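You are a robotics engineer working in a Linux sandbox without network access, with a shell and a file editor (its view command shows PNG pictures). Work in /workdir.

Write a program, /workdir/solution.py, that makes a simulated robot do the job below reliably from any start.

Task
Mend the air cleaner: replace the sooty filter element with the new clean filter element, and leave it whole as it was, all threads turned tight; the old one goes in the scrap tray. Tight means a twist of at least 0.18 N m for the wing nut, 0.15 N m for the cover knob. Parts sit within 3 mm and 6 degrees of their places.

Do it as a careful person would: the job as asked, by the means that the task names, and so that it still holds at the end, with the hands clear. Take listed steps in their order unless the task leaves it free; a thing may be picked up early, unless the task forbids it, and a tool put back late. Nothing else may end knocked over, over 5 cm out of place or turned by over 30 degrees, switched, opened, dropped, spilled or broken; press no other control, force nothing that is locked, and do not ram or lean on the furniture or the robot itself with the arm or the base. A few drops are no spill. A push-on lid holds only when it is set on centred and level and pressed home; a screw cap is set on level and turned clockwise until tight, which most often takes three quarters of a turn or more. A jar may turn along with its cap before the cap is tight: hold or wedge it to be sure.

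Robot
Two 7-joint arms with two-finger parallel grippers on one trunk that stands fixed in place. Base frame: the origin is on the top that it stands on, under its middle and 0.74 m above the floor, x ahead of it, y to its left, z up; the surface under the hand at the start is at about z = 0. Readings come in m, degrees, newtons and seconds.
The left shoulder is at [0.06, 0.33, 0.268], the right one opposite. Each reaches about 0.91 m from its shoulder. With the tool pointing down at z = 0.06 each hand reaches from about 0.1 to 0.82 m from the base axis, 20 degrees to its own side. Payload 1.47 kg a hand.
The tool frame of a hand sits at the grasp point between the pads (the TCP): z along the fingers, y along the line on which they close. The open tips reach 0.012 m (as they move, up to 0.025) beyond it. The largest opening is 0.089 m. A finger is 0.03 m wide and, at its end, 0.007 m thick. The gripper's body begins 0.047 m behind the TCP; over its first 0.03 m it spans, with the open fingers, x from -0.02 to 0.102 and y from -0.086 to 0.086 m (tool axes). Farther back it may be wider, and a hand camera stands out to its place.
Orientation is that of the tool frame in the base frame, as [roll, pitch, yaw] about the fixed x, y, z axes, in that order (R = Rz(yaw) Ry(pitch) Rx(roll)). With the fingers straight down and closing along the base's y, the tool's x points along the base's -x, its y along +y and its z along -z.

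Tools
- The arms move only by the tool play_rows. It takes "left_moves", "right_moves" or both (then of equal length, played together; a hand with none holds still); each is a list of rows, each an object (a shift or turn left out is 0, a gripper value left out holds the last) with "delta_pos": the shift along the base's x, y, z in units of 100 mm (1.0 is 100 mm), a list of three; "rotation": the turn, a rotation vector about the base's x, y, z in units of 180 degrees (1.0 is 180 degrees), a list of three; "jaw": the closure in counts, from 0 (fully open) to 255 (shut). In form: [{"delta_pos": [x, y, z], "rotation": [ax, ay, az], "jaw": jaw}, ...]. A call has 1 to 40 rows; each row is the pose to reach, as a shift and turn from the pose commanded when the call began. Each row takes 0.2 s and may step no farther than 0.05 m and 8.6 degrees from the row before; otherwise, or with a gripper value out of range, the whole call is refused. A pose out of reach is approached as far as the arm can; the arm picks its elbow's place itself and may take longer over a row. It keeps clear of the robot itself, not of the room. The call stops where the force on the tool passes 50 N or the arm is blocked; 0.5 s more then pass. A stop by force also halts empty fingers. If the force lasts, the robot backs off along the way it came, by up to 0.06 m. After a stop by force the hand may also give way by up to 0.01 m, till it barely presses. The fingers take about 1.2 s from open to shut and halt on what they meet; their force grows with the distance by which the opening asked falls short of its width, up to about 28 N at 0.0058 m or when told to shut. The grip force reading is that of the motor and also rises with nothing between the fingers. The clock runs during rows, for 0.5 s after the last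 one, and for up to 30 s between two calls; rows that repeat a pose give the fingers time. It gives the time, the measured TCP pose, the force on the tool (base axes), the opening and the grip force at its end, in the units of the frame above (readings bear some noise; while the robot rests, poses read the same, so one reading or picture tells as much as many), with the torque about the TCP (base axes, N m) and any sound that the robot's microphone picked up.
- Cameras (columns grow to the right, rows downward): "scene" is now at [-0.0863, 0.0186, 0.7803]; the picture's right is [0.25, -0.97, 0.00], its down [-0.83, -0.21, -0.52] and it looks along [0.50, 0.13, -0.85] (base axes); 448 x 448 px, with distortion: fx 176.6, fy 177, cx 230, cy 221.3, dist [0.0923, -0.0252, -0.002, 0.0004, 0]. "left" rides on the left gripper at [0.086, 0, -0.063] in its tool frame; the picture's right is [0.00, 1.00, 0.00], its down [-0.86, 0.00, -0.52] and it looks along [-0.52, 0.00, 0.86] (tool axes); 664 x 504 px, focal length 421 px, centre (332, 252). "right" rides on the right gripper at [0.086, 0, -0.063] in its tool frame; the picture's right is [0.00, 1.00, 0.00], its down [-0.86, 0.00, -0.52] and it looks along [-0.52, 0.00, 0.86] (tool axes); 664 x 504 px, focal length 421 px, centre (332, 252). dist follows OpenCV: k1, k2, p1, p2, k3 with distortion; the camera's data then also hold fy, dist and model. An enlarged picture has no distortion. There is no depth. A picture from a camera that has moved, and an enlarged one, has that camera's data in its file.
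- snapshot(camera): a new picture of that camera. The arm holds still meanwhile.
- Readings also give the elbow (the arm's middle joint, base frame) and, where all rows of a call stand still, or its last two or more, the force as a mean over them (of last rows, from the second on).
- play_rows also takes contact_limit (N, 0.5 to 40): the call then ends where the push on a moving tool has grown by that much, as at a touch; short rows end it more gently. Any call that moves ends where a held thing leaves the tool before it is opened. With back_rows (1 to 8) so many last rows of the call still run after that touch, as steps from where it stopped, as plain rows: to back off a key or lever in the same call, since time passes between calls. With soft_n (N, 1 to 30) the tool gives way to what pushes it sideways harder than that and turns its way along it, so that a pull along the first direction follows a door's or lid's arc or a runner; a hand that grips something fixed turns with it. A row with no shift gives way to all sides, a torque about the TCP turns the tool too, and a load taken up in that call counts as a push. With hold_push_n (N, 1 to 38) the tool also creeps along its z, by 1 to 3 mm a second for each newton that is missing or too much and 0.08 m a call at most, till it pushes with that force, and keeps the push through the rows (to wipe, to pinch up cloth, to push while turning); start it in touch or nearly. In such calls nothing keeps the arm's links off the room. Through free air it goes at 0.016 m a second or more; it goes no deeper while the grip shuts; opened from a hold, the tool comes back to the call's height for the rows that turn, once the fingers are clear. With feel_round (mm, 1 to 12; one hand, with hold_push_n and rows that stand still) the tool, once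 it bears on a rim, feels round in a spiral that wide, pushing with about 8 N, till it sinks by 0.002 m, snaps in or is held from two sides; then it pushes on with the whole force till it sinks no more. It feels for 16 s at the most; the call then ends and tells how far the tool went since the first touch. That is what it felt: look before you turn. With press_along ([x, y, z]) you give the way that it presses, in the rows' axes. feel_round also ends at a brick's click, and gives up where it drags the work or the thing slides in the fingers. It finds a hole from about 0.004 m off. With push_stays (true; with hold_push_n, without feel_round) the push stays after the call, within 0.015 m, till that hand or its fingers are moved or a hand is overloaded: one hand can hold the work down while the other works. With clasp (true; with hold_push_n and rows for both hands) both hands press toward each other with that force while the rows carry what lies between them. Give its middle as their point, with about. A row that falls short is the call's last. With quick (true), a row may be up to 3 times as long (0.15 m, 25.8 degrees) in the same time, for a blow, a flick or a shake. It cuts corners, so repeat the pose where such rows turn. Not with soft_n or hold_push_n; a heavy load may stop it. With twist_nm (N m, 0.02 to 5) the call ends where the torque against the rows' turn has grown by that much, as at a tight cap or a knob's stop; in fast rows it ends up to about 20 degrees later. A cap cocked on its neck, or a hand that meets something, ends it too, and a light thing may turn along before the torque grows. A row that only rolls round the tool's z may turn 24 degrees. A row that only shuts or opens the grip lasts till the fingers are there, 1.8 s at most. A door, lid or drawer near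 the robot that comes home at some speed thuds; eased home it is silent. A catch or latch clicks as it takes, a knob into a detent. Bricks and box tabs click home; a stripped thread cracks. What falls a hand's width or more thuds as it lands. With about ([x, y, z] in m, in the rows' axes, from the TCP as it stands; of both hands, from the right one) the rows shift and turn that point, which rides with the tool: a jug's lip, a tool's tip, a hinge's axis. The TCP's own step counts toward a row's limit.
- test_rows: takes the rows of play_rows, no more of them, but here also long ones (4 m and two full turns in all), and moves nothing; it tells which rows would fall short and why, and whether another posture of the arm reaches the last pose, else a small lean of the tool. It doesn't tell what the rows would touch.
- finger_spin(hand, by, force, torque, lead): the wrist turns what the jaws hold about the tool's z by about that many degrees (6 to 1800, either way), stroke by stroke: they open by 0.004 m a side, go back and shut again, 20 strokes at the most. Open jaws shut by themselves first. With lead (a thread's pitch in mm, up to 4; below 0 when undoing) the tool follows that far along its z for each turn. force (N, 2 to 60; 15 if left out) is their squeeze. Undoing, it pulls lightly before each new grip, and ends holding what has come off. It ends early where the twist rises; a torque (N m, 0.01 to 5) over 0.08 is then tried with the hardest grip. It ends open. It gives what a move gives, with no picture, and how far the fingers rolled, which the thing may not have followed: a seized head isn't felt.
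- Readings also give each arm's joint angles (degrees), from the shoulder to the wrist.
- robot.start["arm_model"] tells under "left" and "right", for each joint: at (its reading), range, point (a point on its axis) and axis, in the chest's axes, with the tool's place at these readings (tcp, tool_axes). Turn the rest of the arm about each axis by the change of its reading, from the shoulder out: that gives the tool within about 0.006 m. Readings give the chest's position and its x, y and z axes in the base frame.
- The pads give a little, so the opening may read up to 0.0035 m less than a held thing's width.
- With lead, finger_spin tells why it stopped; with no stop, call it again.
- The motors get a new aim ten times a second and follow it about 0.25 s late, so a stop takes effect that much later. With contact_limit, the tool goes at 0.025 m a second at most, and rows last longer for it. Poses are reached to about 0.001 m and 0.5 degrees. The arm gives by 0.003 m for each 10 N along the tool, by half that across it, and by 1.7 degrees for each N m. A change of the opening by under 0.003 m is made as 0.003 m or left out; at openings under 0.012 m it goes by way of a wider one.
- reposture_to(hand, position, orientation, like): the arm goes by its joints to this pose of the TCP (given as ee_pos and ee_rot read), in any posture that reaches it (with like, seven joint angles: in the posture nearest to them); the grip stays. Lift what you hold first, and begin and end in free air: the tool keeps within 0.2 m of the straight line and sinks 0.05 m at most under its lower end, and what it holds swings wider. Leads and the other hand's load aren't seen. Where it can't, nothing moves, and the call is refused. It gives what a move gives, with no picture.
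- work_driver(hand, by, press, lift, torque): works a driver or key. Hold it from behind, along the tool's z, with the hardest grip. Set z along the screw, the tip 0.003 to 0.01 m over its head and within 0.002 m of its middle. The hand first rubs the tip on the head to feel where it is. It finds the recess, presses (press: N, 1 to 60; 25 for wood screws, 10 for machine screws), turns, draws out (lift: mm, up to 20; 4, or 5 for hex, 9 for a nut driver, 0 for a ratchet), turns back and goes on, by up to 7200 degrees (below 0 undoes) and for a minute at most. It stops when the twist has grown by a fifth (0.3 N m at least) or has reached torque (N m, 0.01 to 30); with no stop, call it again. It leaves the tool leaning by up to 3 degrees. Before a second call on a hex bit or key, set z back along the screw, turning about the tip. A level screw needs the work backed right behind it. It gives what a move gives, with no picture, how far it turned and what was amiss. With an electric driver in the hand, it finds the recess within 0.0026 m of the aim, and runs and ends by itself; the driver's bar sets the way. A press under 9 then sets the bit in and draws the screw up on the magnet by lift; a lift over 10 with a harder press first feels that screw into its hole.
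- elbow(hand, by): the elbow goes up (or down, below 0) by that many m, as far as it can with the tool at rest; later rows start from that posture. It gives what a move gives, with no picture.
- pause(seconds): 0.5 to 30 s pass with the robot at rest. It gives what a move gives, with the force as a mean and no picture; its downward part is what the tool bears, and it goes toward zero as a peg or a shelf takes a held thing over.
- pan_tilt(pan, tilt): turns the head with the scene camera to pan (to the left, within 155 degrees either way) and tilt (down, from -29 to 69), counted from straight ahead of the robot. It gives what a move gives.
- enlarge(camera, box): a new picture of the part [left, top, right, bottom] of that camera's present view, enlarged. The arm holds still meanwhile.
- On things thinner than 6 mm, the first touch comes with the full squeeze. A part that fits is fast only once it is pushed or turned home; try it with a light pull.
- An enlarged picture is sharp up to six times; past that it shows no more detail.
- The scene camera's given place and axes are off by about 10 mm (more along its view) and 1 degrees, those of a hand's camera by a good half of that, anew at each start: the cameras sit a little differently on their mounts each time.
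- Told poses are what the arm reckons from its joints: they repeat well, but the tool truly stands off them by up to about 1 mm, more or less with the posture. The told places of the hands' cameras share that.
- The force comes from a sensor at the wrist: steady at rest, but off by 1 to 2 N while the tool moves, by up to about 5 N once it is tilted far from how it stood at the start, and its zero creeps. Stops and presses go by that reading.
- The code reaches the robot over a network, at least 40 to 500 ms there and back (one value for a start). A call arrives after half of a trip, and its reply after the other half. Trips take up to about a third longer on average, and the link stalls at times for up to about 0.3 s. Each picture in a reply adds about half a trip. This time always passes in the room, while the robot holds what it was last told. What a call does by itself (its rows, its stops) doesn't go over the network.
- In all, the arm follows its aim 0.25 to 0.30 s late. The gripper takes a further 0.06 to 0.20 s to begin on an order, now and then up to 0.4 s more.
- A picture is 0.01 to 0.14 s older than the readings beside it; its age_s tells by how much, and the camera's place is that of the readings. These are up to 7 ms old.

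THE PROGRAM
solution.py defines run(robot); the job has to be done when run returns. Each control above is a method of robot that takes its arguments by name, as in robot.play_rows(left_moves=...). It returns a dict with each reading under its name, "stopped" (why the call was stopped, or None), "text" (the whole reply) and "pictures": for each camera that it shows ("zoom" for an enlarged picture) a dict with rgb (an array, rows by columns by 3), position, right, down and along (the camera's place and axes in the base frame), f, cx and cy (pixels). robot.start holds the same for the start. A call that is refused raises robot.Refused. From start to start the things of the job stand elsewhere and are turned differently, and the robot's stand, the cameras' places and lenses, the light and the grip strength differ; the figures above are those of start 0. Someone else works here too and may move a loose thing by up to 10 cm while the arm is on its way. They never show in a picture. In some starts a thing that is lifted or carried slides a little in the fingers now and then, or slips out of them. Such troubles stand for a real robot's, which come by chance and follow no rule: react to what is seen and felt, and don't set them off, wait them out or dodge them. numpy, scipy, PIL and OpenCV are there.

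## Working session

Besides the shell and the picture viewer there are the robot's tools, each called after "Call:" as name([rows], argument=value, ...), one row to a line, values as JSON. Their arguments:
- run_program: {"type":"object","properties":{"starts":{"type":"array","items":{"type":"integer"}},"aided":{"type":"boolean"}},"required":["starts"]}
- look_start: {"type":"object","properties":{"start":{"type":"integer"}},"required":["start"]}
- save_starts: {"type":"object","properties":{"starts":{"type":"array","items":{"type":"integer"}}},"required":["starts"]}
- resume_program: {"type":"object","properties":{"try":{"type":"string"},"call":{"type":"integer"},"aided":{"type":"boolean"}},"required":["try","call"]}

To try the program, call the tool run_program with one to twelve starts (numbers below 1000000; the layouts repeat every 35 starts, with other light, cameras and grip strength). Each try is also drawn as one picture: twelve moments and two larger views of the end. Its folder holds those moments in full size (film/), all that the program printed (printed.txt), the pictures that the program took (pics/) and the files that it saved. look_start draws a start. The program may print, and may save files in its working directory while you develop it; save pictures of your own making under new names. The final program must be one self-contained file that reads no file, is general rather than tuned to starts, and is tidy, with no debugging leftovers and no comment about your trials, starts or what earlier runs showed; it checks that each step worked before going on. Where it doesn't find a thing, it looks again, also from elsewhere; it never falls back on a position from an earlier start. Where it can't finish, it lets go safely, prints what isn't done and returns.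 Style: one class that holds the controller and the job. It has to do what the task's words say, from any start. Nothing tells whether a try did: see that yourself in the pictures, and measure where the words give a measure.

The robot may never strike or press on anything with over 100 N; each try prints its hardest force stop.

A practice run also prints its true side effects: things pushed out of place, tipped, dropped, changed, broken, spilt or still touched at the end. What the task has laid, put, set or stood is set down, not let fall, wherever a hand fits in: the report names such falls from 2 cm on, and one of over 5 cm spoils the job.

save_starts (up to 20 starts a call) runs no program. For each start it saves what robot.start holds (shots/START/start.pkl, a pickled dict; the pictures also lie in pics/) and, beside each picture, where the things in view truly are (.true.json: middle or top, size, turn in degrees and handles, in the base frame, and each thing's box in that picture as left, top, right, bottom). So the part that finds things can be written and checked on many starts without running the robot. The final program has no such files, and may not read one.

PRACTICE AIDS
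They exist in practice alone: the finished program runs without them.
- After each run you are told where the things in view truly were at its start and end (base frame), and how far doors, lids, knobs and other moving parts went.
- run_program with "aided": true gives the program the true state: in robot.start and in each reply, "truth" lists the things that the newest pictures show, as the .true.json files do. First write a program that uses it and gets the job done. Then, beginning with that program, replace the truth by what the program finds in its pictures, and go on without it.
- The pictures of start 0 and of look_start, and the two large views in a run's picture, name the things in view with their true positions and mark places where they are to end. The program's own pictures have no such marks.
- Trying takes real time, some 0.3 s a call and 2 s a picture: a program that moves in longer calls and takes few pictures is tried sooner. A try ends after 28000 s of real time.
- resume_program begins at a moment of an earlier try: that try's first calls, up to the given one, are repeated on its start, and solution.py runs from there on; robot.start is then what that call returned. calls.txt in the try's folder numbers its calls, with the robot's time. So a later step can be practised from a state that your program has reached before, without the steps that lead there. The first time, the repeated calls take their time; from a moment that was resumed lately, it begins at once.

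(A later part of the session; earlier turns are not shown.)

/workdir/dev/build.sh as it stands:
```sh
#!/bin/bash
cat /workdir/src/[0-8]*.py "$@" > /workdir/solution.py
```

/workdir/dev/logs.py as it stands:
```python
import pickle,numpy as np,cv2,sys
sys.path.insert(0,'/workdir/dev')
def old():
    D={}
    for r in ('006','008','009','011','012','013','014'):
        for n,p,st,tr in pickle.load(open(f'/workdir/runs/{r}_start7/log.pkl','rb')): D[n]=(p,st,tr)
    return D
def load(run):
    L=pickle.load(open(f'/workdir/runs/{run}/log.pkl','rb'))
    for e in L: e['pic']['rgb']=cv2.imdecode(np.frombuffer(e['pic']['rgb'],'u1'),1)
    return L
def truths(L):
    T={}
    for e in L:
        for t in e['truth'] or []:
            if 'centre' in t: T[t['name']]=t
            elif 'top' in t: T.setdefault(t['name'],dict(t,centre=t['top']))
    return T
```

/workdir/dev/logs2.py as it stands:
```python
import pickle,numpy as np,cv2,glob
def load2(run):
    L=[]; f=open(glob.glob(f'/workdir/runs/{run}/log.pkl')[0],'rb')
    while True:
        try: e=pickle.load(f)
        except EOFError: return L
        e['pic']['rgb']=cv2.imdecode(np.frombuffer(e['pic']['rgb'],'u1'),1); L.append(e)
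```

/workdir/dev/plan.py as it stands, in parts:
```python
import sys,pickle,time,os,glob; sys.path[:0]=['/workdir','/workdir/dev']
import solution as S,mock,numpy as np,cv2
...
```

```bash
cd /workdir; cat src/60_taking.py src/65_placing.py
```

```text
    # ------------------------------------------------------------------ taking parts

    def upright(self, pose, z=0.0):
        return self.frame(*pose[:2, 3], z, self.yaw_of(pose))

    def place_of(self, name):
        return self.things["cleaner"] @ self.stack[name] if name in self.stack else self.things[name]

    def grip(self, name, yaw=0.0, lean=0.0):
        """The grip on a standing part with this turn and lean of the hand. An upright one is best,
        and so is the one with which the part came off the cleaner."""
        part = PARTS[name]
        height = part["grip"] - PADS + 0.013 * abs(np.sin(np.radians(lean)))
        pads = self.frame(part.get("slack", 0) * lean / 60, 0, height, 0, lean, 180)
        change = abs(self.wrap(yaw - self.grasps.get(name, yaw)))
        return Grip(self.frame(yaw=yaw) @ pads @ self.frame(z=-PADS), part["span"], part["opening"],
                    abs(lean) / 12 + (0 if change < 1 else 4 if change > 179 else 30))

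    def backed_off(self, station, distance):
        """The station that lies back from this one on the steepest way between the jaws."""
        across = self.tool_frame(station)[:3, 1]
        way = UP[:3] - across * across[2]
        return station + np.append(distance * way / np.linalg.norm(way), np.zeros(3))

    def grasp_paths(self, name, pose, leans=UPRIGHT):
        """For each way to take a part, the stations that the hand has to pass, and its grip."""
        threaded = name in self.stack and "twist" in PARTS[name]
        if name in self.things and self.fallen(pose):
            grips = self.pinches(name, pose)
        else:
            pose = self.upright(pose, pose[2, 3])
            yaws = np.arange(0, 360, 15) - self.yaw_of(pose) if threaded else PARTS[name]["yaws"]
            grips = [self.grip(name, yaw, lean) for yaw, lean in itertools.product(yaws, leans)]
        if not grips:
            raise RuntimeError(f"the {name} lies so that it can't be gripped")
        foot = self.lowest(name, pose)
        low = np.array([self.station_at(pose @ grip.pose) for grip in grips])
        high = low + UP * (CLEAR_Z - foot if foot > ALOFT else 0.08)
        near = np.array([self.backed_off(station, 0.045) for station in low])
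        stops = (high, near, low, low + HALF_TURN, high + HALF_TURN)
        return np.stack(stops[:5 if threaded else 3], axis=1), grips

    def in_the_way(self, name):
        """What the hand can't keep clear of when it takes a part."""
        return name, *self.surroundings(name, self.place_of(name))[1]

    def effort(self, hand, paths, name, ignore):
        """How awkward the best of these paths is for an arm; infinite if it can follow none."""
        choices = self.best_postures(hand, paths, self.hand_balls(PARTS[name]["opening"]), ignore,
                                     other_posture=self.rests.get(self.other(hand)))
        return choices[0][2] if choices else np.inf

    def effort_to_take(self, hand, name, leans=UPRIGHT):
        paths, _ = self.grasp_paths(name, self.place_of(name), leans)
        return self.effort(hand, paths, name, self.in_the_way(name))

    def sight_cleaner(self, view):
        """Measure the cleaner anew, since the arm's reckoning varies a little with its posture."""
        pose, merit = self.measure([view], [("cleaner", np.eye(4))], self.things["cleaner"],
                                   (0.003, 0.003, 0.002, 0.6, 0, 0), self.mounted() + view["held"])
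        if merit > 0.5:
            self.things["cleaner"] = self.upright(pose)

    def sight_on_cleaner(self, view, name):
        """Measure the uppermost part on the cleaner; tell whether it shows about at its seat."""
        self.sight_cleaner(view)
        others = [(other, pose) for other, pose in self.mounted() if other != name]
        threaded = "twist" in PARTS[name]
        reach = ((0.0005, 0.0005, 0.005, PARTS[name]["period"] / 2, 0, 0) if threaded
                 else (0.004, 0.004, 0.005, 8, 3, 3))
        pose, merit = self.measure([view], [(name, np.eye(4))], self.place_of(name), reach, others,
                                   ("cleaner",))
        if merit > SURE:
            self.stack[name] = np.linalg.inv(self.things["cleaner"]) @ pose
        return merit > SURE

    def sight_on_table(self, view, name):
        """Measure a loose thing; tell whether it shows about where and as it is expected."""
        last = self.things[name]
        base = self.upright(last, last[2, 3])
        lie = np.linalg.inv(base) @ last
        turn = PARTS[name]["period"] / 2 if "twist" in PARTS[name] and not self.fallen(last) else 20
        around, ignore = self.surroundings(name, last)
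        pose, merit = self.measure([view], [(name, lie)], base, (0.016, 0.016, 0.0015, turn, 0, 0),
                                   around + view["held"], ignore)
        if merit > SURE:
            self.things[name] = self.upright(pose, last[2, 3]) @ lie
        return merit > SURE

    def line_up(self, hand, name, leans):
        """Bring the open hand over a part and look. Returns the path and the grip, or two None."""
        blind = []
        for _ in range(3):
            paths, grips = self.grasp_paths(name, self.place_of(name), leans)
            prices = np.array([grip.price for grip in grips], float)
            for yaw in blind:
                prices += 10 * (np.abs(self.wrap(paths[:, 0, 3] - yaw)) < 50)
            k = self.approach(hand, paths, max(grip.opening for grip in grips),
                              self.in_the_way(name), prices)
            if k is None:
                break
            self.set_jaws(hand, grips[k].opening)
            view, here = self.look(hand), self.station(hand)
            if name in self.stack and not self.sight_on_cleaner(view, name):
                blind.append(here[3])
            elif name in self.things and not self.sight_on_table(view, name):
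                blind.append(here[3])
                self.find(hand, name)
            else:
                paths, grips = self.grasp_paths(name, self.place_of(name), leans)
                turns = np.abs(self.wrap(paths[:, 0, 3:] - here[3:])).sum(axis=1)
                k = turns.argmin()
                if turns[k] < 10 and np.linalg.norm(paths[k, 0, :2] - here[:2]) < 0.012:
                    return paths[k], grips[k]
        return None, None

    def take(self, hand, name, leans):
        """Grasp a part and lift it, off its thread if it has one; tell whether the hand has it."""
        path, grip = self.line_up(hand, name, leans)
        if path is None:
            return False
        part, on_cleaner = PARTS[name], name in self.stack
        self.spans[hand] = grip.span
        self.move(hand, path[0])
        self.move(hand, path[1] + UP * on_cleaner * max(0, 0.215 - path[1, 2]))
        taken = self.move(hand, path[2], step=0.005, contact_limit=6)
        if taken and on_cleaner and "twist" in part:
            taken, grip = self.unscrew(hand, name), self.grip(name)
        elif taken:
            self.set_jaws(hand, grip.span - 0.005 if "soft" in part else 0.0)
            taken = self.feels(hand)
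        if not taken:
            self.let_go(hand, grip.opening, path[0, 2])
            return False
        if on_cleaner and "twist" not in part:
            self.grasps.setdefault(name, self.yaw_of(grip.pose))
        self.loads[hand] = name, np.linalg.inv(grip.pose)
        (self.stack if on_cleaner else self.things).pop(name)
        self.move_to_height(hand, path[0, 2], step=0.01)
        self.check_load()
        return True

    def feels(self, hand):
        """Whether the jaws press on something of the right breadth; in doubt, they feel twice."""
        for _ in range(2):
            if (-0.008 < self.width(hand) - self.spans[hand] < 0.005
                    and self.state[hand + "_grip_force"] > 0.6):
                return True
            self.call("pause", seconds=0.5)
        return False

    def holder(self):
        return next((hand for hand in SIDE if self.loads[hand]), None)

    def check_load(self):
        if self.holder() and not self.feels(self.holder()):
            raise self.Slipped

    def askew(self, hand):
        """Whether the load sits otherwise in the jaws than it does in a plain upright grip."""
        name, held = self.loads[hand]
        grip = np.linalg.inv(held)
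        return (np.linalg.norm(grip[:3, 3] - (0, 0, PARTS[name]["grip"])) > 0.006
                or self.tilt_of(grip @ FLIP) > 8)

    def sight_load(self, hand, view):
        """Measure how the load sits in the jaws, which may squeeze it flatter."""
        name, held = self.loads[hand]
        squeeze = np.diag([1, self.width(hand) / self.spans[hand] if "soft" in PARTS[name] else 1, 1, 1])
        pose, merit = self.measure([view], [(name, squeeze @ FLIP @ held)], view["tool"] @ FLIP,
                                   (0.008, 0.0015, 0.012, PARTS[name].get("play", 3), 12, 0))
        if merit > SURE:
            self.loads[hand] = name, np.linalg.inv(view["tool"]) @ pose @ FLIP @ held
            view["held"] = [(name, pose @ FLIP @ held)]

    def carry(self, hand, paths, ignore=(), prices=0.0):
        """Take the load to the start of one of the paths and see how it sits in the jaws there.
        Returns the path's number and the view, or two None."""
        k = self.approach(hand, paths, ignore=ignore, prices=prices)
        self.check_load()
        if k is None:
            return None, None
        view = self.look(hand)
        self.sight_load(hand, view)
        return k, view

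    # ------------------------------------------------------------------ setting parts down

    def station_for(self, hand, pose):
        """The station at which the load has this pose."""
        return self.station_at(pose @ np.linalg.inv(self.loads[hand][1]))

    def lower(self, hand, z, guarded):
        """Sink till the load touches, which is expected at height z. Returns how much higher it
        did; the last stretch is gone with a light touch."""
        sinking = self.station(hand)[2] < z + guarded or self.move_to_height(hand, z + guarded)
        if sinking and self.move_to_height(hand, z + 0.006, step=0.004, contact_limit=4):
            self.move_to_height(hand, z - 0.005, step=0.002, contact_limit=3)
        self.check_load()
        return self.station(hand)[2] - z

    def let_go(self, hand, opening, height):
        """Open the jaws and rise to a height, with the hand upright again if it leant but little."""
        self.loads[hand] = None
        self.set_jaws(hand, opening)
        clear = self.backed_off(self.station(hand), 0.035)
        self.move(hand, clear, step=0.012)
        tilted = self.tilt_of(self.frame(*clear)) > 10
        self.move(hand, [*clear[:2], max(height, clear[2]), clear[3], *clear[4:] * tilted])

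    def set_down(self, hand, pose):
        """Rest the load on the table or in the tray, at a pose under the hand, and let go of it."""
        name, goal, hover = self.loads[hand][0], self.station_for(hand, pose), self.station(hand)[2]
        self.move(hand, [*goal[:2], hover, *goal[3:]])
        if self.lower(hand, goal[2], 0.035) > 0.016:
            self.move_to_height(hand, hover)
            self.shun(pose)
            return False
        opening = self.spans[hand] + 0.016 if self.askew(hand) else PARTS[name]["opening"]
        self.let_go(hand, opening, goal[2] + 0.08)
        self.things[name] = pose
        return True

    def drop_paths(self, grip, poses):
        """The paths on which a hand looks at these places, sets a part down there and leaves."""
        low = np.array([self.station_at(pose @ grip) for pose in poses])
        return np.stack([low + 0.21 * UP, low, [self.backed_off(each, 0.035) for each in low]], axis=1)

    def resting_pose(self, hand):
        name, held = self.loads[hand]
        return self.rightest(name, np.linalg.inv(held), self.spans[hand])

    def set_aside(self, hand, heir=None):
        """Set the load down on bare table, where the heir, if there is one, can take it upright.
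        What can't be held upright is left leaning so that it tips onto its foot."""
        name, held = self.loads[hand]
        spots, lie = self.spots({hand, heir or hand}, name), self.resting_pose(hand)
        for first in range(0, len(spots), 6):
            offers = [(self.frame(*spot, yaw), price)
                      for spot, price in spots[first:first + 6] for yaw in range(0, 360, 45)]
            if heir:
                offers = self.within_reach(heir, name, offers)
            if not offers:
                continue
            poses, prices = zip(*offers)
            k, view = self.carry(hand, self.drop_paths(lie @ np.linalg.inv(held), poses), prices=prices)
            if view:
                self.note_table(view)
                if self.leeway(name).flat[self.distances(poses[k]).argmin()] < 0.004:
                    return False
                if not self.set_down(hand, poses[k] @ self.resting_pose(hand)):
                    return False
                if self.fallen(self.things[name]) or not self.sight_on_table(self.look(hand), name):
                    self.find(hand, name)
                return True
        return False

    def within_reach(self, hand, name, offers):
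        """Those of the offered poses at which a hand could take a part, priced by its effort."""
        paths = [self.grasp_paths(name, pose)[0] for pose, _ in offers]
        choices = self.best_postures(hand, np.concatenate(paths),
                                     self.hand_balls(PARTS[name]["opening"]), height=SAFE_Z,
                                     other_posture=self.rests.get(self.other(hand)))
        efforts = {k // len(paths[0]): cost for k, _, cost in reversed(choices)}
        return [(offers[k][0], offers[k][1] + cost) for k, cost in efforts.items()]

    def tray_poses(self):
        return [self.things["tray"] @ self.frame(x, y, TRAY_FLOOR + 0.0008 * abs(tilt), yaw + flip, tilt)
                for x, y, yaw, tilt in IN_TRAY for flip in (0, 180)]

    def scrap(self, hand):
        """Stand the load in the scrap tray, and check that it is in there."""
        (name, held), before = self.loads[hand], self.things["tray"]
        if self.askew(hand):
            self.set_aside(hand, hand)
            return False
        prices = np.repeat(np.abs(IN_TRAY) @ (60, 60, 0.05, 0.3), 2)
        k, view = self.carry(hand, self.drop_paths(np.linalg.inv(held), self.tray_poses()),
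                             ("tray",), prices)
        if view is None:
            return False
        if not self.sight_on_table(view, "tray"):
            self.find(hand, "tray")
            return False
        if (abs(self.wrap(self.yaw_of(self.things["tray"]) - self.yaw_of(before))) > 25
                or not self.set_down(hand, self.tray_poses()[k])):
            return False
        self.things[name] = self.upright(self.things[name], TRAY_FLOOR)
        view = self.look(hand)
        for each in ("tray", name):
            if not self.sight_on_table(view, each):
                self.find(hand, each)
        cloud = self.apply(np.linalg.inv(self.things["tray"]) @ self.place_of(name), self.shape(name)[2])
        return bool(np.all(np.abs(cloud[:, :2]) < np.array(PARTS["tray"]["size"][:2]) / 2 + 0.004))
```

```bash
cd /workdir; cat src/70_fitting.py src/80_job.py src/90_run.py; cat dev/d_log.py dev/d_full.py
```

```text
    # ------------------------------------------------------------------ fitting parts

    def seat_of(self, name, yaw):
        """Where a part belongs on the cleaner; the sleeve has to follow the element."""
        below = self.stack.get("new element", np.eye(4)) if name == "sleeve" else np.eye(4)
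        return self.things["cleaner"] @ self.upright(below, PARTS[name]["seat"]) @ self.frame(yaw=yaw)

    def seated(self, name):
        """Whether a part on the cleaner was last seen at its seat."""
        x, y, z, yaw, pitch, roll = self.numbers_of(self.stack[name])
        turn = 0.0 if "twist" in PARTS[name] else self.wrap(yaw, 180)
        return (np.linalg.norm([x, y, z - PARTS[name]["seat"]]) < 0.0027
                and np.linalg.norm([turn, pitch, roll]) < 4.5)

    def fit(self, hand):
        """Put the load on the cleaner, screw it tight if it has a thread, and check how it sits."""
        name = self.loads[hand][0]
        part, threaded = PARTS[name], "twist" in PARTS[name]
        if self.askew(hand):
            self.set_aside(hand, hand)
            return False
        yaws = range(0, 360, 15) if threaded else (0, 180)
        low = np.array([self.station_for(hand, self.seat_of(name, yaw)) for yaw in yaws])
        high = low + UP * (CLEAR_Z - part["seat"])
        stops = (high, low, low - HALF_TURN, high - HALF_TURN) if threaded else (high, low)
        prices = (0, 8) if name in self.grasps else 0
        k, view = self.carry(hand, np.stack(stops, axis=1), ("cleaner",), prices)
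        if view is None or self.askew(hand):
            return False
        self.sight_cleaner(view)
        seat = self.seat_of(name, yaws[k])
        if threaded:
            seat = seat @ self.frame(yaw=low[k, 3] - self.station_for(hand, seat)[3])
        goal = self.station_for(hand, seat)
        self.move(hand, [*goal[:2], high[k, 2], *goal[3:]])
        short = self.lower(hand, goal[2] + 0.0045 * threaded, 0.183 - part["seat"])
        if short > 0.003 or threaded and not self.screw_on(hand, name, seat):
            self.move_to_height(hand, high[k, 2], step=0.01)
            return False
        self.let_go(hand, part["opening"], CLEAR_Z + 0.02)
        self.stack[name] = np.linalg.inv(self.things["cleaner"]) @ seat
        return self.sight_on_cleaner(self.look(hand), name) and self.seated(name)

    # ------------------------------------------------------------------ threads

    def roll(self, hand, turn, lead=0.0, **options):
        """Turn the hand about the upright through its grasp point, following a thread."""
        here = self.plumb(*self.station(hand)[:4])
        goal = here + self.plumb(0, 0, lead * turn / 360, turn)
        return self.play(hand, self.line(here, goal, turn=23), **options)

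    def regrip(self, hand, name, start, turn):
        """Let go of a threaded part, roll back by about this turn to start, and shut the jaws."""
        here = self.station(hand)
        centred = self.plumb(*start[:3], here[3])
        back = self.plumb(*start[:3], here[3] + turn + self.wrap(start[3] - here[3] - turn))
        self.play(hand, [PARTS[name]["opening"], *self.line(here, centred),
                         *self.line(centred, back, turn=23), 0.0])

    def on_thread(self, hand):
        """Whether what the jaws hold resists a light pull."""
        before, z = self.force(hand)[2], self.station(hand)[2]
        self.move_to_height(hand, z + 0.003)
        resists = self.force(hand)[2] < before - 2.5
        resists = resists or not self.move_to_height(hand, z + 0.008, step=0.002, contact_limit=4)
        if resists:
            self.move_to_height(hand, z)
        return resists

    def unscrew(self, hand, name):
        """Undo a thread by half turns, till a light pull lifts the part."""
        start = self.station(hand)
        ahead = (self.yaw_of(self.place_of(name)) - start[3]) % PARTS[name]["period"]
        self.roll(hand, ahead)
        self.set_jaws(hand, 0.0)
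        for count in range(25):
            self.roll(hand, 180 if count else 180 - ahead, LEAD)
            if not self.feels(hand):
                return False
            if not self.on_thread(hand):
                return True
            start[2] += LEAD / 2 * (count < 13)
            self.regrip(hand, name, start, -180)
        return False

    def twist(self, hand):
        return self.state[hand + "_ft_torque"][2]

    def start_thread(self, hand, seat):
        """Turn the load half round about its own axis; tell whether its thread has taken."""
        circle = np.array([self.station_for(hand, seat @ self.frame(yaw=-yaw))
                           for yaw in np.arange(0, 181, 7.5)])
        circle[:, 2] = self.station(hand)[2] - 0.0007
        for _ in range(2):
            self.play(hand, circle)
            if self.on_thread(hand):
                return True
            self.play(hand, circle[::-1] + 0.002 * UP)
        return False

    def screw_on(self, hand, name, seat):
        """Run the load down its thread by half turns and tighten it by small ones. The twist is
        read right after each of those, since the pads creep."""
        start = self.plumb(*seat[:2, 3], seat[2, 3] + PARTS[name]["grip"] + 0.001, self.station(hand)[3])
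        if not self.start_thread(hand, seat):
            return False
        idle = []
        for _ in range(24):
            self.regrip(hand, name, start, 180)
            idle.append(self.twist(hand))
            if self.roll(hand, -180, LEAD, twist_nm=0.12):
                continue
            firm = 0
            while (left := 90 + self.wrap(self.station(hand)[3] - start[3] + 90)) > 2:
                if not self.roll(hand, -min(left, 4)):
                    return False
                firm = firm + 1 if self.twist(hand) - np.median(idle) > PARTS[name]["twist"] else 0
                if firm == 2:
                    return True
        return False

    # ------------------------------------------------------------------ the job

    def effort_to_scrap(self, hand):
        paths = self.drop_paths(self.grip("old element").pose, self.tray_poses())
        return self.effort(hand, paths, "old element", ("tray",))

    def choose_hand(self):
        """The arm that has the easier work at the cleaner and can do the most without help."""
        costs = {}
        for hand in SIDE:
            costs[hand] = sum(min(self.effort_to_take(hand, name), 200) for name in ("nut", "sleeve"))
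            costs[hand] += min(self.effort_to_take(hand, "new element"), DETOUR)
            costs[hand] += min(self.effort_to_scrap(hand), DETOUR)
            costs[hand] += 2 * max(0, 10 - len(self.spots([hand], "cover")))
        return min(costs, key=costs.get)

    def choose_taker(self, name, hand, setbacks):
        """Which hand is to take a part that this one needs, and how it may lean."""
        efforts = {}
        for way in itertools.product((hand, self.other(hand)),
                                     [UPRIGHT] if name in self.stack else [UPRIGHT, LEANS]):
            taker, leans = way
            extra = DETOUR + (taker not in self.mounts) + 2 * (leans == LEANS) if efforts else 0
            extra += 0.7 * DETOUR * setbacks[way]
            if extra < min(efforts.values(), default=np.inf):
                efforts[way] = self.effort_to_take(taker, name, leans) + extra
        return min(efforts, key=efforts.get)

    def transfer(self, name, hand, deliver=None):
        """Have a hand take a part and deliver it, or just see to it that it could. The other hand
        passes on what is out of its reach, and takes over if it keeps failing."""
        setbacks, failures = Counter(), 0
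        for _ in range(18):
            try:
                if not self.holder():
                    taker, leans = self.choose_taker(name, hand, setbacks)
                    if not (deliver or self.fallen(self.place_of(name)) or (taker, leans) != (hand, UPRIGHT)):
                        return
                    self.take_turn(taker)
                    if not self.take(taker, name, leans):
                        setbacks[taker, leans] += 1
                        self.shun(self.place_of(name))
                        if setbacks.total() > 6:
                            break
                        continue
                if deliver and self.loads[hand] and deliver(hand):
                    return
                if self.holder():
                    failures += 1
                    hand = hand if failures % 4 else self.other(hand)
                    if not (deliver and self.loads[hand]) or failures % 4 == 2:
                        self.set_aside(self.holder(), hand)
                        setbacks.clear()
            except self.Slipped:
                self.find_slipped(self.holder())
        raise RuntimeError(f"the {name} could not be moved to its place")

    def mend(self):
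        self.survey()
        for hand in SIDE:
            self.rest(hand)
        hand = self.choose_hand()
        for name in reversed(AS_FOUND[1:]):
            self.transfer(name, hand, self.set_aside)
        self.transfer("new element", hand)
        efforts = {arm: self.effort_to_scrap(arm) + DETOUR * (arm != hand) for arm in SIDE}
        self.transfer("old element", min(efforts, key=efforts.get), self.scrap)
        self.undone.remove("old element")
        for name in AS_LEFT:
            self.transfer(name, hand, self.fit)
            self.undone.remove(name)
        for hand in SIDE:
            self.rest(hand)

    def give_up(self, reason):
        """Say what isn't done, set down whatever is held and take the hands away."""
        print(f"Not finished: {reason}. Not put in place: {', '.join(self.undone) or 'nothing'}.")
        for hand in SIDE:
            with contextlib.suppress(self.robot.Refused, self.Slipped, RuntimeError):
                if self.loads[hand]:
                    self.set_aside(hand)
            with contextlib.suppress(self.robot.Refused, self.Slipped):
                if self.loads[hand]:
                    height = self.station(hand)[2]
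                    self.move_to_height(hand, 0.02, step=0.005, contact_limit=4)
                    self.let_go(hand, self.spans[hand] + 0.016, height)
                self.rest(hand)


def run(robot):
    job = AirCleanerJob(robot)
    try:
        job.mend()
    except (RuntimeError, robot.Refused) as trouble:
        job.give_up(trouble)

import sys,pickle,time
np.set_printoptions(precision=4,suppress=True,linewidth=200)
TRUE={'cleaner':'filter cover','leaflet':'air cleaner leaflet','tray':'scrap tray','new element':'clean filter element','old element':'sooty filter element','sleeve':'foam sleeve','plate':'filter plate','nut':'wing nut','cover':'filter cover','knob':'cover knob'}
T0=time.time()
class Dev(AirCleanerJob):
    ncall=0; truth={}; fresh={}; nview=0
    def say(self,*a): print('[%d %.0f %.0f]'%(self.ncall,self.state['time'],time.time()-T0),*a)
    def call(self,control,**a):
        t=time.time()
        try: rep=super().call(control,**a)
        except self.robot.Refused as e:
            self.say('   REFUSED',control,e); raise
        self.ncall+=1
        if rep.get('truth'):
            self.fresh={t['name']:t for t in rep['truth'] if 'centre' in t}; self.truth.update(self.fresh)
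        if control=='snapshot':
            p=dict(rep['pictures'][a['camera']]); p['rgb']=cv2.imencode('.jpg',p['rgb'],[cv2.IMWRITE_JPEG_QUALITY,98,cv2.IMWRITE_JPEG_SAMPLING_FACTOR,cv2.IMWRITE_JPEG_SAMPLING_FACTOR_444])[1].tobytes()
            self.nview+=1
            with open('log.pkl','ab') as f: pickle.dump(dict(n=self.ncall,hand=a['camera'],pic=p,state={k:v for k,v in self.state.items() if k not in('pictures','arm_model')},truth=rep.get('truth'),mem=self.memory()),f)
            self.say('   look',self.nview-1,a['camera'],self.station(a['camera']))
        elif control=='test_rows': self.say('   test',rep['text'][:200])
        elif control!='pause':
            h=a.get('hand') or ('left' if 'left_moves' in a else 'right')
            extra=[l for l in rep['text'].split('\n') if not l.startswith(('left_','right_','time','chest','head')) and 'joints allow' not in l and l.strip()]
            self.say('  ',control[:4],h[0],len(a.get(h+'_moves',())),{k:v for k,v in a.items() if k not in('hand','left_moves','right_moves','position','orientation','like')} or '',np.array([*self.state[h+'_ee_pos'],self.state[h+'_ee_rot'][2]]),'w',self.width(h),self.state[h+'_grip_force'],'F',self.force(h),'Tz',self.state[h+'_ft_torque'][2],'q',np.round(self.state[h+'_joint angles']).astype(int),(' | '.join(extra))[:260])
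        return rep
    def memory(self): return {k:getattr(self,k) for k in('lenses','mounts','wood','bare','things','stack','loads','spans','grasps','rests','aim','hand') if hasattr(self,k)}
    def off(self,name,pose):
        t=self.fresh.get(TRUE[name]) or self.truth.get(TRUE[name])
        if not t: return ''
        c=self.apply(pose,(0,0,t['size'][2]/2))
        return 'err %s %s%s'%(np.round([*(c[:2]-t['centre'][:2])*1000,(pose[2,3]-t['foot_top_z'][0])*1000*(name!='cleaner'),self.wrap(self.yaw_of(pose)-t['yaw'],PARTS[name]['period'])],1),'tilt %s'%t['tilt'] if t['tilt'] else '','' if TRUE[name] in self.fresh else '(old)')
    def search(self,name,views,*a,**k):
        t=time.time(); pose,sc=super().search(name,views,*a,**k); self.say('search',name,len(views),self.numbers_of(pose)[:4],'%.2f'%sc,self.off(name,pose),'%.1fs'%(time.time()-t)); return pose,sc
    def measure(self,views,group,pose,reach,*a,**k):
        t=time.time(); p,m=super().measure(views,group,pose,reach,*a,**k); d=self.numbers_of(np.linalg.inv(pose)@p)
        self.say('measure',group[0][0],'shift',np.round([*d[:3]*1000,*d[3:]],1),'merit %.2f'%m,self.off(group[0][0],p@group[0][1]),'%.1fs'%(time.time()-t)); return p,m
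    def approach(self,hand,options,*a,**k):
        t=time.time(); r=super().approach(hand,options,*a,**k); self.say('approach',hand,len(options),'->',r,'%.1fs'%(time.time()-t)); return r
    def tr(self,name):
        t=self.fresh.get(TRUE[name]); return t and 'TRUE %s yaw %s tilt %s'%(t['centre'],t['yaw'],t['tilt'])
    def make_out(self,name,views,place):
        p,m=super().make_out(name,views,place); self.say('MADE OUT',name,self.apply(p,(0,0,PARTS[name]['size'][2]/2)),'yaw %.0f tilt %.0f merit %.2f'%(self.yaw_of(p),self.tilt_of(p),m),self.tr(name)); return p,m
    def line_up(self,hand,name,leans):
        p,g=super().line_up(hand,name,leans)
        self.say('LINE UP',hand,name,None if p is None else (p[2].round(3),'span %.4f price %.1f after %.0f'%(g.span,g.price,self.tilt_of(self.rightest(name,g.pose,g.span))))); return p,g
    def take(self,hand,name,leans):
        r=super().take(hand,name,leans); self.say('TAKE',hand,name,r); return r
    def set_down(self,hand,pose):
        self.say('SET DOWN',self.loads[hand][0],'tilt %.0f'%self.tilt_of(pose),self.station_for(hand,pose).round(3)); r=super().set_down(hand,pose); self.say('SET DOWN ->',r); return r
    def fit(self,hand):
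        n=self.loads[hand][0]; r=super().fit(hand); self.say('FIT',n,r); return r
    def scrap(self,hand):
        r=super().scrap(hand); self.say('SCRAP',r); return r
    def find(self,hand,name):
        self.say('FIND',name); super().find(hand,name); self.say('FOUND',name,'stack' if name in self.stack else '',self.numbers_of(self.place_of(name)).round(3))
def run(robot):
    sys.stdout=open('out.txt','w',buffering=1)
    j=Dev(robot)
    try: j.mend(); print('DONE')
    except RuntimeError as e: print('GAVE UP',e); j.give_up(e)
    except Exception:
        import traceback; traceback.print_exc(file=sys.stdout)
```

```bash
cd /workdir; cat src/40_survey.py src/50_fallen.py
```

```text
    # ------------------------------------------------------------------ survey

    def mirrored(self, hand, stations):
        return np.array([self.plumb(x, SIDE[hand] * y, z, SIDE[hand] * yaw) for x, y, z, yaw in stations])

    def resting(self, hand):
        return hand in self.rests and np.abs(self.posture(hand) - self.rests[hand]).max() < 0.02

    def rest(self, hand):
        """Park an arm at its own side."""
        if not self.resting(hand) and self.swing_to(hand, self.mirrored(hand, RESTS), RESTING):
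            self.rests[hand] = self.posture(hand)

    def glance_back(self, hand):
        """Turn the wrist alone till the camera looks at the table between the arms."""
        station, posture = self.station(hand), self.posture(hand)
        yaw = np.degrees(np.arctan2(station[1] / 2, station[0] - 0.1))
        posture[6] = self.wrap(posture[6] - np.radians(yaw - station[3]), 2 * np.pi)
        self.reposture(hand, self.plumb(*station[:3], yaw), posture)
        return self.look(hand)

    def outlooks(self, stations):
        """Look at the table from these stations with each hand in turn."""
        views = []
        for hand in SIDE:
            self.rest(self.other(hand))
            for station in self.mirrored(hand, stations):
                if self.swing_to(hand, [station]):
                    views.append(self.look(hand))
        return views

    def take_stock(self, views, names):
        """Search the views anew for these things; tell whether all of them were found."""
        self.things.clear()
        for name in names:
            facing = self.things.get("cleaner") if name == "leaflet" else None
            pose, score = self.search(name, views, facing=facing)
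            if score > PARTS[name]["score"]:
                self.things[name] = pose
        return len(self.things) == len(names)

    def survey(self):
        """Find what stands on the table. The arms swing only once the tall things are known."""
        views = [self.view_of(hand, self.robot.start["pictures"][hand]) for hand in SIDE]
        views += [self.glance_back(hand) for hand in SIDE]
        self.take_stock(views, ("cleaner", "leaflet"))
        for hand in sorted(SIDE, key=lambda hand: -SIDE[hand] * self.station(hand)[1]):
            self.rest(hand)
            views.append(self.look(hand))
        for stations in OUTLOOKS:
            views += self.outlooks(stations)
            if self.take_stock(views, ("cleaner", "leaflet", "tray", "new element")):
                break
        for name in ("cleaner", "tray", "new element"):
            if name not in self.things:
                raise RuntimeError(f"the {name} was not found")
        self.bare = self.bare_table(views)

    def look_from_above(self, hand, pose, height, earlier, aside=0.0):
        """A view of a place, if the hand can get one, from another side than the earlier ones."""
        options, prices = [], []
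        for yaw, back, rise in itertools.product(range(0, 360, 30), (0.03, 0.12), (0, 0.08)):
            x, y, _ = pose[:3, 3] + self.apply(self.frame(yaw=yaw), (back, aside, 0))
            apart = [abs(self.wrap(yaw - self.yaw_of(view["tool"]))) for view in earlier]
            options.append([self.plumb(x, y, height + rise, yaw)])
            prices.append(30 * (back + rise) + 0.15 * (120 - min([120, *apart])))
        return [] if self.approach(hand, options, prices=prices) is None else [self.look(hand)]

    # ------------------------------------------------------------------ calibration

    def mounted(self):
        """The parts on the cleaner with their poses."""
        return [(name, self.things["cleaner"] @ pose) for name, pose in self.stack.items()]

    def calibrate(self, hand):
        """Learn how a camera truly sits on its hand, from views of the cleaner from three sides."""
        self.set_jaws(hand, OPEN)
        views = []
        for height, aside in ((0.32, 0.07), (0.32, -0.07), (0.24, 0.0)):
            views += self.look_from_above(hand, self.things["cleaner"], height, views, aside)
        group = [("cleaner", np.eye(4))]
        group += [(name, pose) for name, pose in self.stack.items() if name == "cover"]
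        for reach in ((0.025, 0.025, 0.014, 16, 1.5, 1.5), (0.003, 0.003, 0.003, 1, 0.6, 0.6)):
            sightings = []
            for view in views:
                pose, merit = self.measure([view], group, self.things["cleaner"], reach,
                                           self.mounted())
                if merit > 0.4:
                    points, normals = self.shown_edges(view, self.free_range(view, ("cleaner",)),
                                                       group, pose, self.mounted())
                    sightings.append((view, points, normals,
                                      self.project(view, self.apply(pose, points))))
            if len(sightings) < 2:
                raise RuntimeError(f"the {hand} camera gets no clear views of the cleaner")
            self.fit_mount(hand, sightings)

    def fit_mount(self, hand, sightings):
        """The camera's mount and the cleaner's pose that explain all sightings best."""
        cleaner = self.things["cleaner"]
        spread = np.array([0.008, 0.008, 0.008, 0.7, 0.7, 0.7, 0.03, 0.03, 20])

        def unpack(numbers):
            x, y, yaw = numbers[6:] * spread[6:]
            return self.frame(*numbers[:6] * spread[:6]), cleaner @ self.frame(x, y, 0, yaw)

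        def errors(numbers):
            mount, pose = unpack(numbers)
            misses = [(self.project(view, self.apply(pose, points), view["told"] @ mount) - pixels)
                      * normals for view, points, normals, pixels in sightings]
            return np.append(np.concatenate(misses).sum(axis=1) / 2, numbers)

        numbers = least_squares(errors, np.ones(9) / 2, diff_step=0.02).x
        self.mounts[hand], self.things["cleaner"] = unpack(numbers)

    def take_turn(self, hand):
        """Give one arm the room, and have its camera calibrated."""
        self.rest(self.other(hand))
        if self.resting(hand):
            self.swing_to(hand, self.mirrored(hand, STANDBY))
        if hand not in self.mounts:
            self.calibrate(hand)

    # ------------------------------------------------------------------ room on the table

    @staticmethod
    def grid():
        return [np.arange(WORK_AREA[k], WORK_AREA[k + 2], CELL) for k in (0, 1)]

    def cells(self):
        return np.stack([*np.meshgrid(*self.grid()), np.zeros_like(self.bare)], axis=-1)

    def bare_table(self, views):
        """How surely the views show bare wood in each cell; 0.4 where they show nothing."""
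        return self.layer(views, [self.free_range(view) for view in views], "wood", *self.grid(), 0)

    def note_table(self, view):
        self.bare = np.clip(self.bare + 1.2 * (self.bare_table([view]) - 0.4), 0, 1)

    def distances(self, pose):
        return np.linalg.norm(self.cells()[..., :2] - pose[:2, 3], axis=-1)

    def shun(self, pose):
        """Set nothing down at this place any more."""
        self.bare[self.distances(pose) < 0.04] = 0

    def leeway(self, name):
        """For each cell, how much room would be left round a part that is set down there."""
        cells = self.cells()
        bare = cv2.medianBlur(self.bare.astype(np.float32), 3) > 0.6
        room = CELL * (cv2.distanceTransform(bare.astype(np.uint8), cv2.DIST_L2, 5) - 0.5)
        for other, pose in self.things.items():
            length, breadth, _ = PARTS[other]["size"]
            spare = 0.035 if other == "new element" else 0.01
            room = np.minimum(room, self.box_distance(cells, (pose, (length / 2, breadth / 2, 1), spare)))
        return room - PARTS[name]["size"][0] / 2

    def spots(self, hands, name):
        """Free places for a part within easy reach of these hands, with their prices, best first."""
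        cells, leeway = self.cells(), self.leeway(name)
        prices = 12 * self.distances(self.things["cleaner"])
        prices += 150 * np.maximum(0, 0.045 - leeway)
        prices[leeway < 0.012] = np.inf
        for hand in hands:
            reach = np.linalg.norm(cells[..., :2] - self.arms[hand]["points"][1, :2], axis=-1)
            prices += 60 * np.maximum(0, np.abs(reach - 0.42) - 0.15)
            prices[np.abs(reach - 0.42) > 0.23] = np.inf
        spots = []
        while len(spots) < 24 and np.isfinite(prices.min()):
            best = np.unravel_index(prices.argmin(), prices.shape)
            spots.append((cells[best], prices[best]))
            prices[np.linalg.norm(cells - cells[best], axis=-1) < 0.055] = np.inf
        return spots

    # ------------------------------------------------------------------ lost and fallen parts

    def fallen(self, pose):
        return self.tilt_of(pose) > TOPPLED

    def lowest(self, name, pose):
        return self.apply(pose, self.shape(name)[2])[:, 2].min()

    def find_slipped(self, hand):
        name, held = self.loads[hand]
        self.aim[hand] = self.tool(hand)
        self.things[name] = self.upright(self.aim[hand] @ held)
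        self.let_go(hand, self.spans[hand] + 0.016, self.station(hand)[2] + 0.04)
        self.find(hand, name)

    def find(self, hand, name):
        """Look for a thing that isn't where it was: first round about, then all over the table.
        It is likelier to lie near its last place, and where the table was bare."""
        last = self.things.pop(name)
        x, y = last[:2, 3]
        views, area = [], (x - 0.3, y - 0.3, x + 0.3, y + 0.3)
        odds = 0.7 + 0.3 * self.ramp(self.leeway(name) + PARTS[name]["size"][0] / 2, 0, 0.015)
        odds *= 1 - 0.25 * self.ramp(self.distances(last), 0.1, 0.5)
        over_cleaner = name != "tray" and np.linalg.norm(self.things["cleaner"][:2, 3] - (x, y)) < 0.12
        for stage in range(2 + len(OUTLOOKS) * (not self.holder())):
            if stage < 2:
                views += self.look_from_above(hand, last, 0.26 + 0.12 * stage, views)
            else:
                views += self.outlooks(OUTLOOKS[stage - 2])
                area = WORK_AREA
            for enough in (0.9, 0.4) if stage else (0.9,):
                pose, score = self.search(name, views, area, odds=odds)
                if score > enough * PARTS[name]["score"]:
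                    if name == "tray":
                        self.things[name] = pose
                    if name == "tray" or self.inspect(hand, name, pose):
                        return
                    odds *= self.distances(pose) > 0.04
            if over_cleaner and not stage and self.inspect(hand, name, self.seat_of(name, 0)):
                return
        raise RuntimeError(f"the {name} is not to be found")

    def inspect(self, hand, name, place):
        """Look closely at a place from two sides and note how a part lies there; tell whether it
        is there at all."""
        height = max(0.09 + 0.7 * PARTS[name]["size"][0], 0.25 * (place[2, 3] > ALOFT))
        for looker in (hand, self.other(hand)):
            self.take_turn(looker)
            if views := self.look_from_above(looker, place, height, []):
                break
        else:
            return False
        views += self.look_from_above(looker, place, height, views)
        pose, merit = self.make_out(name, views, place)
        if merit < SURE:
            return False
        seated = np.linalg.inv(self.things["cleaner"]) @ pose
        if not self.fallen(pose) and np.linalg.norm(seated[:2, 3]) < 0.006:
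            self.stack[name] = seated
        else:
            self.things[name] = pose if self.fallen(pose) else self.upright(pose, pose[2, 3])
        return True

    def make_out(self, name, views, place):
        """The pose of a part that may lie anyhow near a place, and its merit."""
        turn = min(PARTS[name]["period"] / 2, 90 if "twist" in PARTS[name] else 12)
        guesses = [(place, (0.01, 0.01, 0.005, turn, 0, 0), 1.1)]
        guesses += [(pose, (0.003, 0.003, 0.003, min(turn, 30), 8, 8), 1)
                    for pose in self.outline_fits(name, views, place)]
        best, best_merit = place, 0.0
        for guess, reach, bonus in guesses:
            pose, merit = self.measure(views, [(name, np.eye(4))], guess, reach,
                                       *self.surroundings(name, guess))
            near = np.linalg.norm(pose[:2, 3] - place[:2, 3]) < 0.04 + PARTS[name]["size"][0] / 2
            if merit * bonus > best_merit and near and self.coloured_like(name, views, pose):
                best, best_merit = pose, merit * bonus
        return self.frame(z=max(0, -self.lowest(name, best))) @ best, best_merit

    def patches(self, view, name):
        """How far each pixel is from the colours of a part, and the slope of that distance."""
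        if name not in view:
            colours = {ring[0] for ring in PARTS[name]["colours"]} - {"around"}
            own = (sum(view["colours"][colour] for colour in colours) > 0.5).astype(np.uint8)
            own = cv2.morphologyEx(own, cv2.MORPH_CLOSE, np.ones((9, 9), np.uint8))
            gaps = cv2.distanceTransform(1 - own, cv2.DIST_L2, 5)
            view[name] = np.dstack([gaps, *np.gradient(gaps)[::-1]])
        return view[name]

    def coloured_like(self, name, views, pose):
        """Whether the views show a part's colours at this pose. Only the new element is yellow."""
        cloud, (around, ignore) = self.apply(pose, self.shape(name)[2]), self.surroundings(name, pose)
        samples = []
        for view in views:
            pixels = self.project(view, cloud[None])
            seen = self.in_sight(view, self.free_range(view, ignore), cloud[None], pixels)
            seen &= ~self.hidden(cloud, self.eye(view)[:3, 3], around)
            maps = np.dstack([self.patches(view, name)[..., 0] < 3, view["colours"]["yellow"],
                              view["colours"][PARTS[name]["colours"][0][0]]]).astype(np.float32)
            samples.extend(cv2.remap(maps, pixels, None, cv2.INTER_LINEAR)[seen])
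        if len(samples) < 0.35 * len(views) * len(cloud):
            return False
        own, yellow, main = np.mean(samples, axis=0)
        return own > 0.8 and main > 0.25 and (yellow > 0.06) == (name == "new element")

    def surroundings(self, name, pose):
        """For a thing on top of the cleaner, the exact shapes to use there, and whose boxes not to."""
        return (self.mounted(), ("cleaner",)) if self.lowest(name, pose) > ALOFT else ([], ())

    def outline_fits(self, name, views, place, count=300):
        """A few unlike poses in which a part fits inside the patches of its colours. Each comes
        of a random pose near the place, pushed into the patches and out of the table."""
        cloud, size = self.shape(name)[2], PARTS[name]["size"][0]
        middle = cloud.mean(axis=0)
        points = cloud[self.random.choice(len(cloud), 150)] - middle
        turns = Rotation.from_quat(self.random.normal(size=(count, 4)))
        centres = self.apply(place, middle + self.random.normal(size=(count, 3)) * (size / 6 + 0.005))
        depths = [self.free_range(view) for view in views]
        for _ in range(30):
            arms = points @ turns.as_matrix().transpose(0, 2, 1)
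            world = arms + centres[:, None]
            sunk = world[..., 2] < 0
            misses, ways, inside = [-world[..., 2] * sunk], [sunk[..., None] * [0, 0, -1]], 0
            for view, depth in zip(views, depths):
                eye, pixels = self.eye(view), self.project(view, world)
                seen = self.in_sight(view, depth, world, pixels)
                found = cv2.remap(self.patches(view, name), pixels, None, cv2.INTER_LINEAR) * seen[..., None]
                local = (world - eye[:3, 3]) @ eye[:3, :3]
                forward = -np.sum(found[..., 1:] * local[..., :2], axis=-1) / local[..., 2]
                misses.append(found[..., 0] * local[..., 2] / view["focal"][0])
                ways.append(np.dstack([found[..., 1:], forward]) @ eye[:3, :3].T)
                inside += seen.mean(axis=1) / len(views)
            misses = np.hstack(misses)
            rows = np.hstack([np.dstack([way, np.cross(arms, way) * 3 / size]) for way in ways])
            gram = rows.transpose(0, 2, 1) @ rows + 0.7 * np.eye(6)
            steps = -1.3 * np.linalg.solve(gram, rows.transpose(0, 2, 1) @ misses[..., None])[..., 0]
            centres += steps[:, :3]
            turns = Rotation.from_rotvec(steps[:, 3:] * 3 / size) * turns
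        scores = 0.2 * inside - np.minimum(misses / (0.03 * size), 1).sum(axis=1) / len(points)
        axes, poses = turns.as_matrix(), []
        while len(poses) < 5 and np.isfinite(scores.max()):
            best = scores.argmax()
            poses.append(self.frame(*centres[best], *turns[best].as_euler("ZYX", degrees=True))
                         @ self.frame(*-middle))
            scores[axes[:, :, 2] @ axes[best, :, 2] > 0.9] = -np.inf
        return poses

    def headroom(self, name, grip, span, downs, steepest=STEEPEST):
        """For each direction in a part's frame that might point down, how far the hand, shut or
        opened a little, stays over the part's lowest point."""
        balls = np.vstack([self.hand_balls(width) for width in (span, span + 0.016)])
        radii = balls[:, 3] + 0.015 * (balls[:, 2] < -0.05)
        room = ((downs @ self.shape(name)[2].T).max(axis=1)
                - (downs @ self.apply(grip, balls[:, :3]).T + radii).max(axis=1))
        return np.where(downs @ grip[:3, 2] > np.cos(np.radians(steepest)), room, -1)

    def rightest(self, name, grip, span):
        """The most upright pose in which a hand with this grip can rest a part on the table."""
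        tilts, headings = np.radians(np.mgrid[0:181:6, 0:360:15]).reshape(2, -1)
        axes = np.stack([np.cos(headings), np.sin(headings), 0 * headings], axis=1)
        turns = Rotation.from_rotvec(axes * tilts[:, None]).as_matrix()
        room = self.headroom(name, grip, span, -turns[:, 2])
        pose = np.eye(4)
        pose[:3, :3] = turns[np.argmin(tilts - room + 1e3 * np.maximum(0, -0.003 - room))]
        cloud = self.apply(pose, self.shape(name)[2])
        return self.frame(*-cloud[:, :2].mean(axis=0), -cloud[:, 2].min()) @ pose

    def pinches(self, name, pose):
        """The grips with which a fallen part can be taken, priced by how well they right it."""
        cloud, down, grips = self.shape(name)[2], -pose[2, :3], []
        steepest = STEEPEST / 2 if self.lowest(name, pose) > ALOFT else STEEPEST
        for (yaw, roll), lean in itertools.product(JAW_LINES, range(0, 360, 15)):
            facing = self.frame(*cloud.mean(axis=0), yaw, 0, roll) @ self.frame(pitch=lean)
            if facing[:3, 2] @ down < np.cos(np.radians(steepest)):
                continue
            for place, span, price in self.pinch_places(self.apply(np.linalg.inv(facing), cloud)):
                ways = [facing @ self.frame(*place, side) for side in (0, 180)]
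                ways = [way for way in ways if self.headroom(name, way, span, down[None])[0] > 0.003]
                grips += [Grip(way, span, span + 0.016,
                               price + self.tilt_of(self.rightest(name, way, span)) / 5
                               + self.tilt_of(pose @ way @ FLIP) / 30) for way in ways]
                if ways:
                    break
        grips.sort(key=lambda grip: grip.price)
        return grips[:24]

    @staticmethod
    def pinch_places(cloud):
        """Where jaws that close along y and point along z get a firm hold of a cloud of points:
        the grasp point, the span and a price, best first."""
        squares = np.round(cloud[:, ::2] / 0.002).astype(int) + 50
        faces = np.full((2, 100, 100), -1, np.float32)
        for face, side in zip(faces, (1, -1)):
            np.maximum.at(face, tuple(squares.T), side * cloud[:, 1])

        def most(values, across, behind, ahead):
            window = np.ones((2 * across + 1, behind + ahead + 1), np.uint8)
            return cv2.dilate(values, window, anchor=(behind, across))

        high, low = (most(face, 9, 30, 5) for face in faces)
        firm = most(most(faces[0], 1, 1, 1) + most(faces[1], 1, 1, 1), 4, 8, 0)
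        x, z = (np.mgrid[0:100, 0:100] - 50) * 0.002
        prices = 1500 * np.maximum(0, high + low - firm - 0.001) + 100 * np.hypot(x, z)
        fits = (high + low < OPEN - 0.016) & (high + low > 0.002) & (z - PADS - 0.04 < cloud[:, 2].min())
        order = [k for k in np.argsort(prices, axis=None)[:400] if fits.flat[k] and prices.flat[k] < 12]
        return [((x.flat[k], (high - low).flat[k] / 2, z.flat[k] - PADS), float((high + low).flat[k]),
                 prices.flat[k]) for k in order]
```

```bash
cd /workdir; dev/build.sh; cp solution.py dev/solution.py; cd dev; (OMP_NUM_THREADS=1 timeout 500 python3 plan.py 11 34 4 2>&1 | tail -20); rm -f solution.py
```

```text
11 cpu 32 t 423 rep 6 cal l [(0, 0.32), (-120, 0.32), (150, 0.24)] l:kno l:cov l:nut l:pla l:sle l:new/40 l:old l:new l:sle l:pla l:nut l:cov l:kno
34 cpu 34 t 409 rep 5 cal l [(-60, 0.32), (180, 0.32), (60, 0.24)] l:kno l:cov l:nut l:pla l:sle (gap 6) l:new/-60 l:old l:new l:sle l:pla l:nut l:cov l:kno
4 cpu 44 t 445 rep 12 cal r [(-150, 0.32), (90, 0.32), (-30, 0.32)] r:kno r:cov r:nut r:pla r:sle cal l [(-90, 0.32), (150, 0.32), (30, 0.24)] l:new r:old r:new r:sle r:pla r:nut r:cov r:kno
```

```bash
cd /workdir; mkdir -p /tmp/mockall; dev/build.sh; cp solution.py /tmp/mockall/solution.py; sed "s#sys.path\[:0\]=\['/workdir','/workdir/dev'\]#sys.path[:0]=['/tmp/mockall','/workdir/dev']#" dev/plan.py > /tmp/mockall/plan.py; cd /tmp/mockall; (OMP_NUM_THREADS=1 nohup nice -n 19 python3 plan.py > /tmp/mockall/out.txt 2>&1 &) ; cd /workdir; dev/build.sh dev/d_log.py dev/d_full.py; python3 -c "import solution"
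```

```text
(no output)
```

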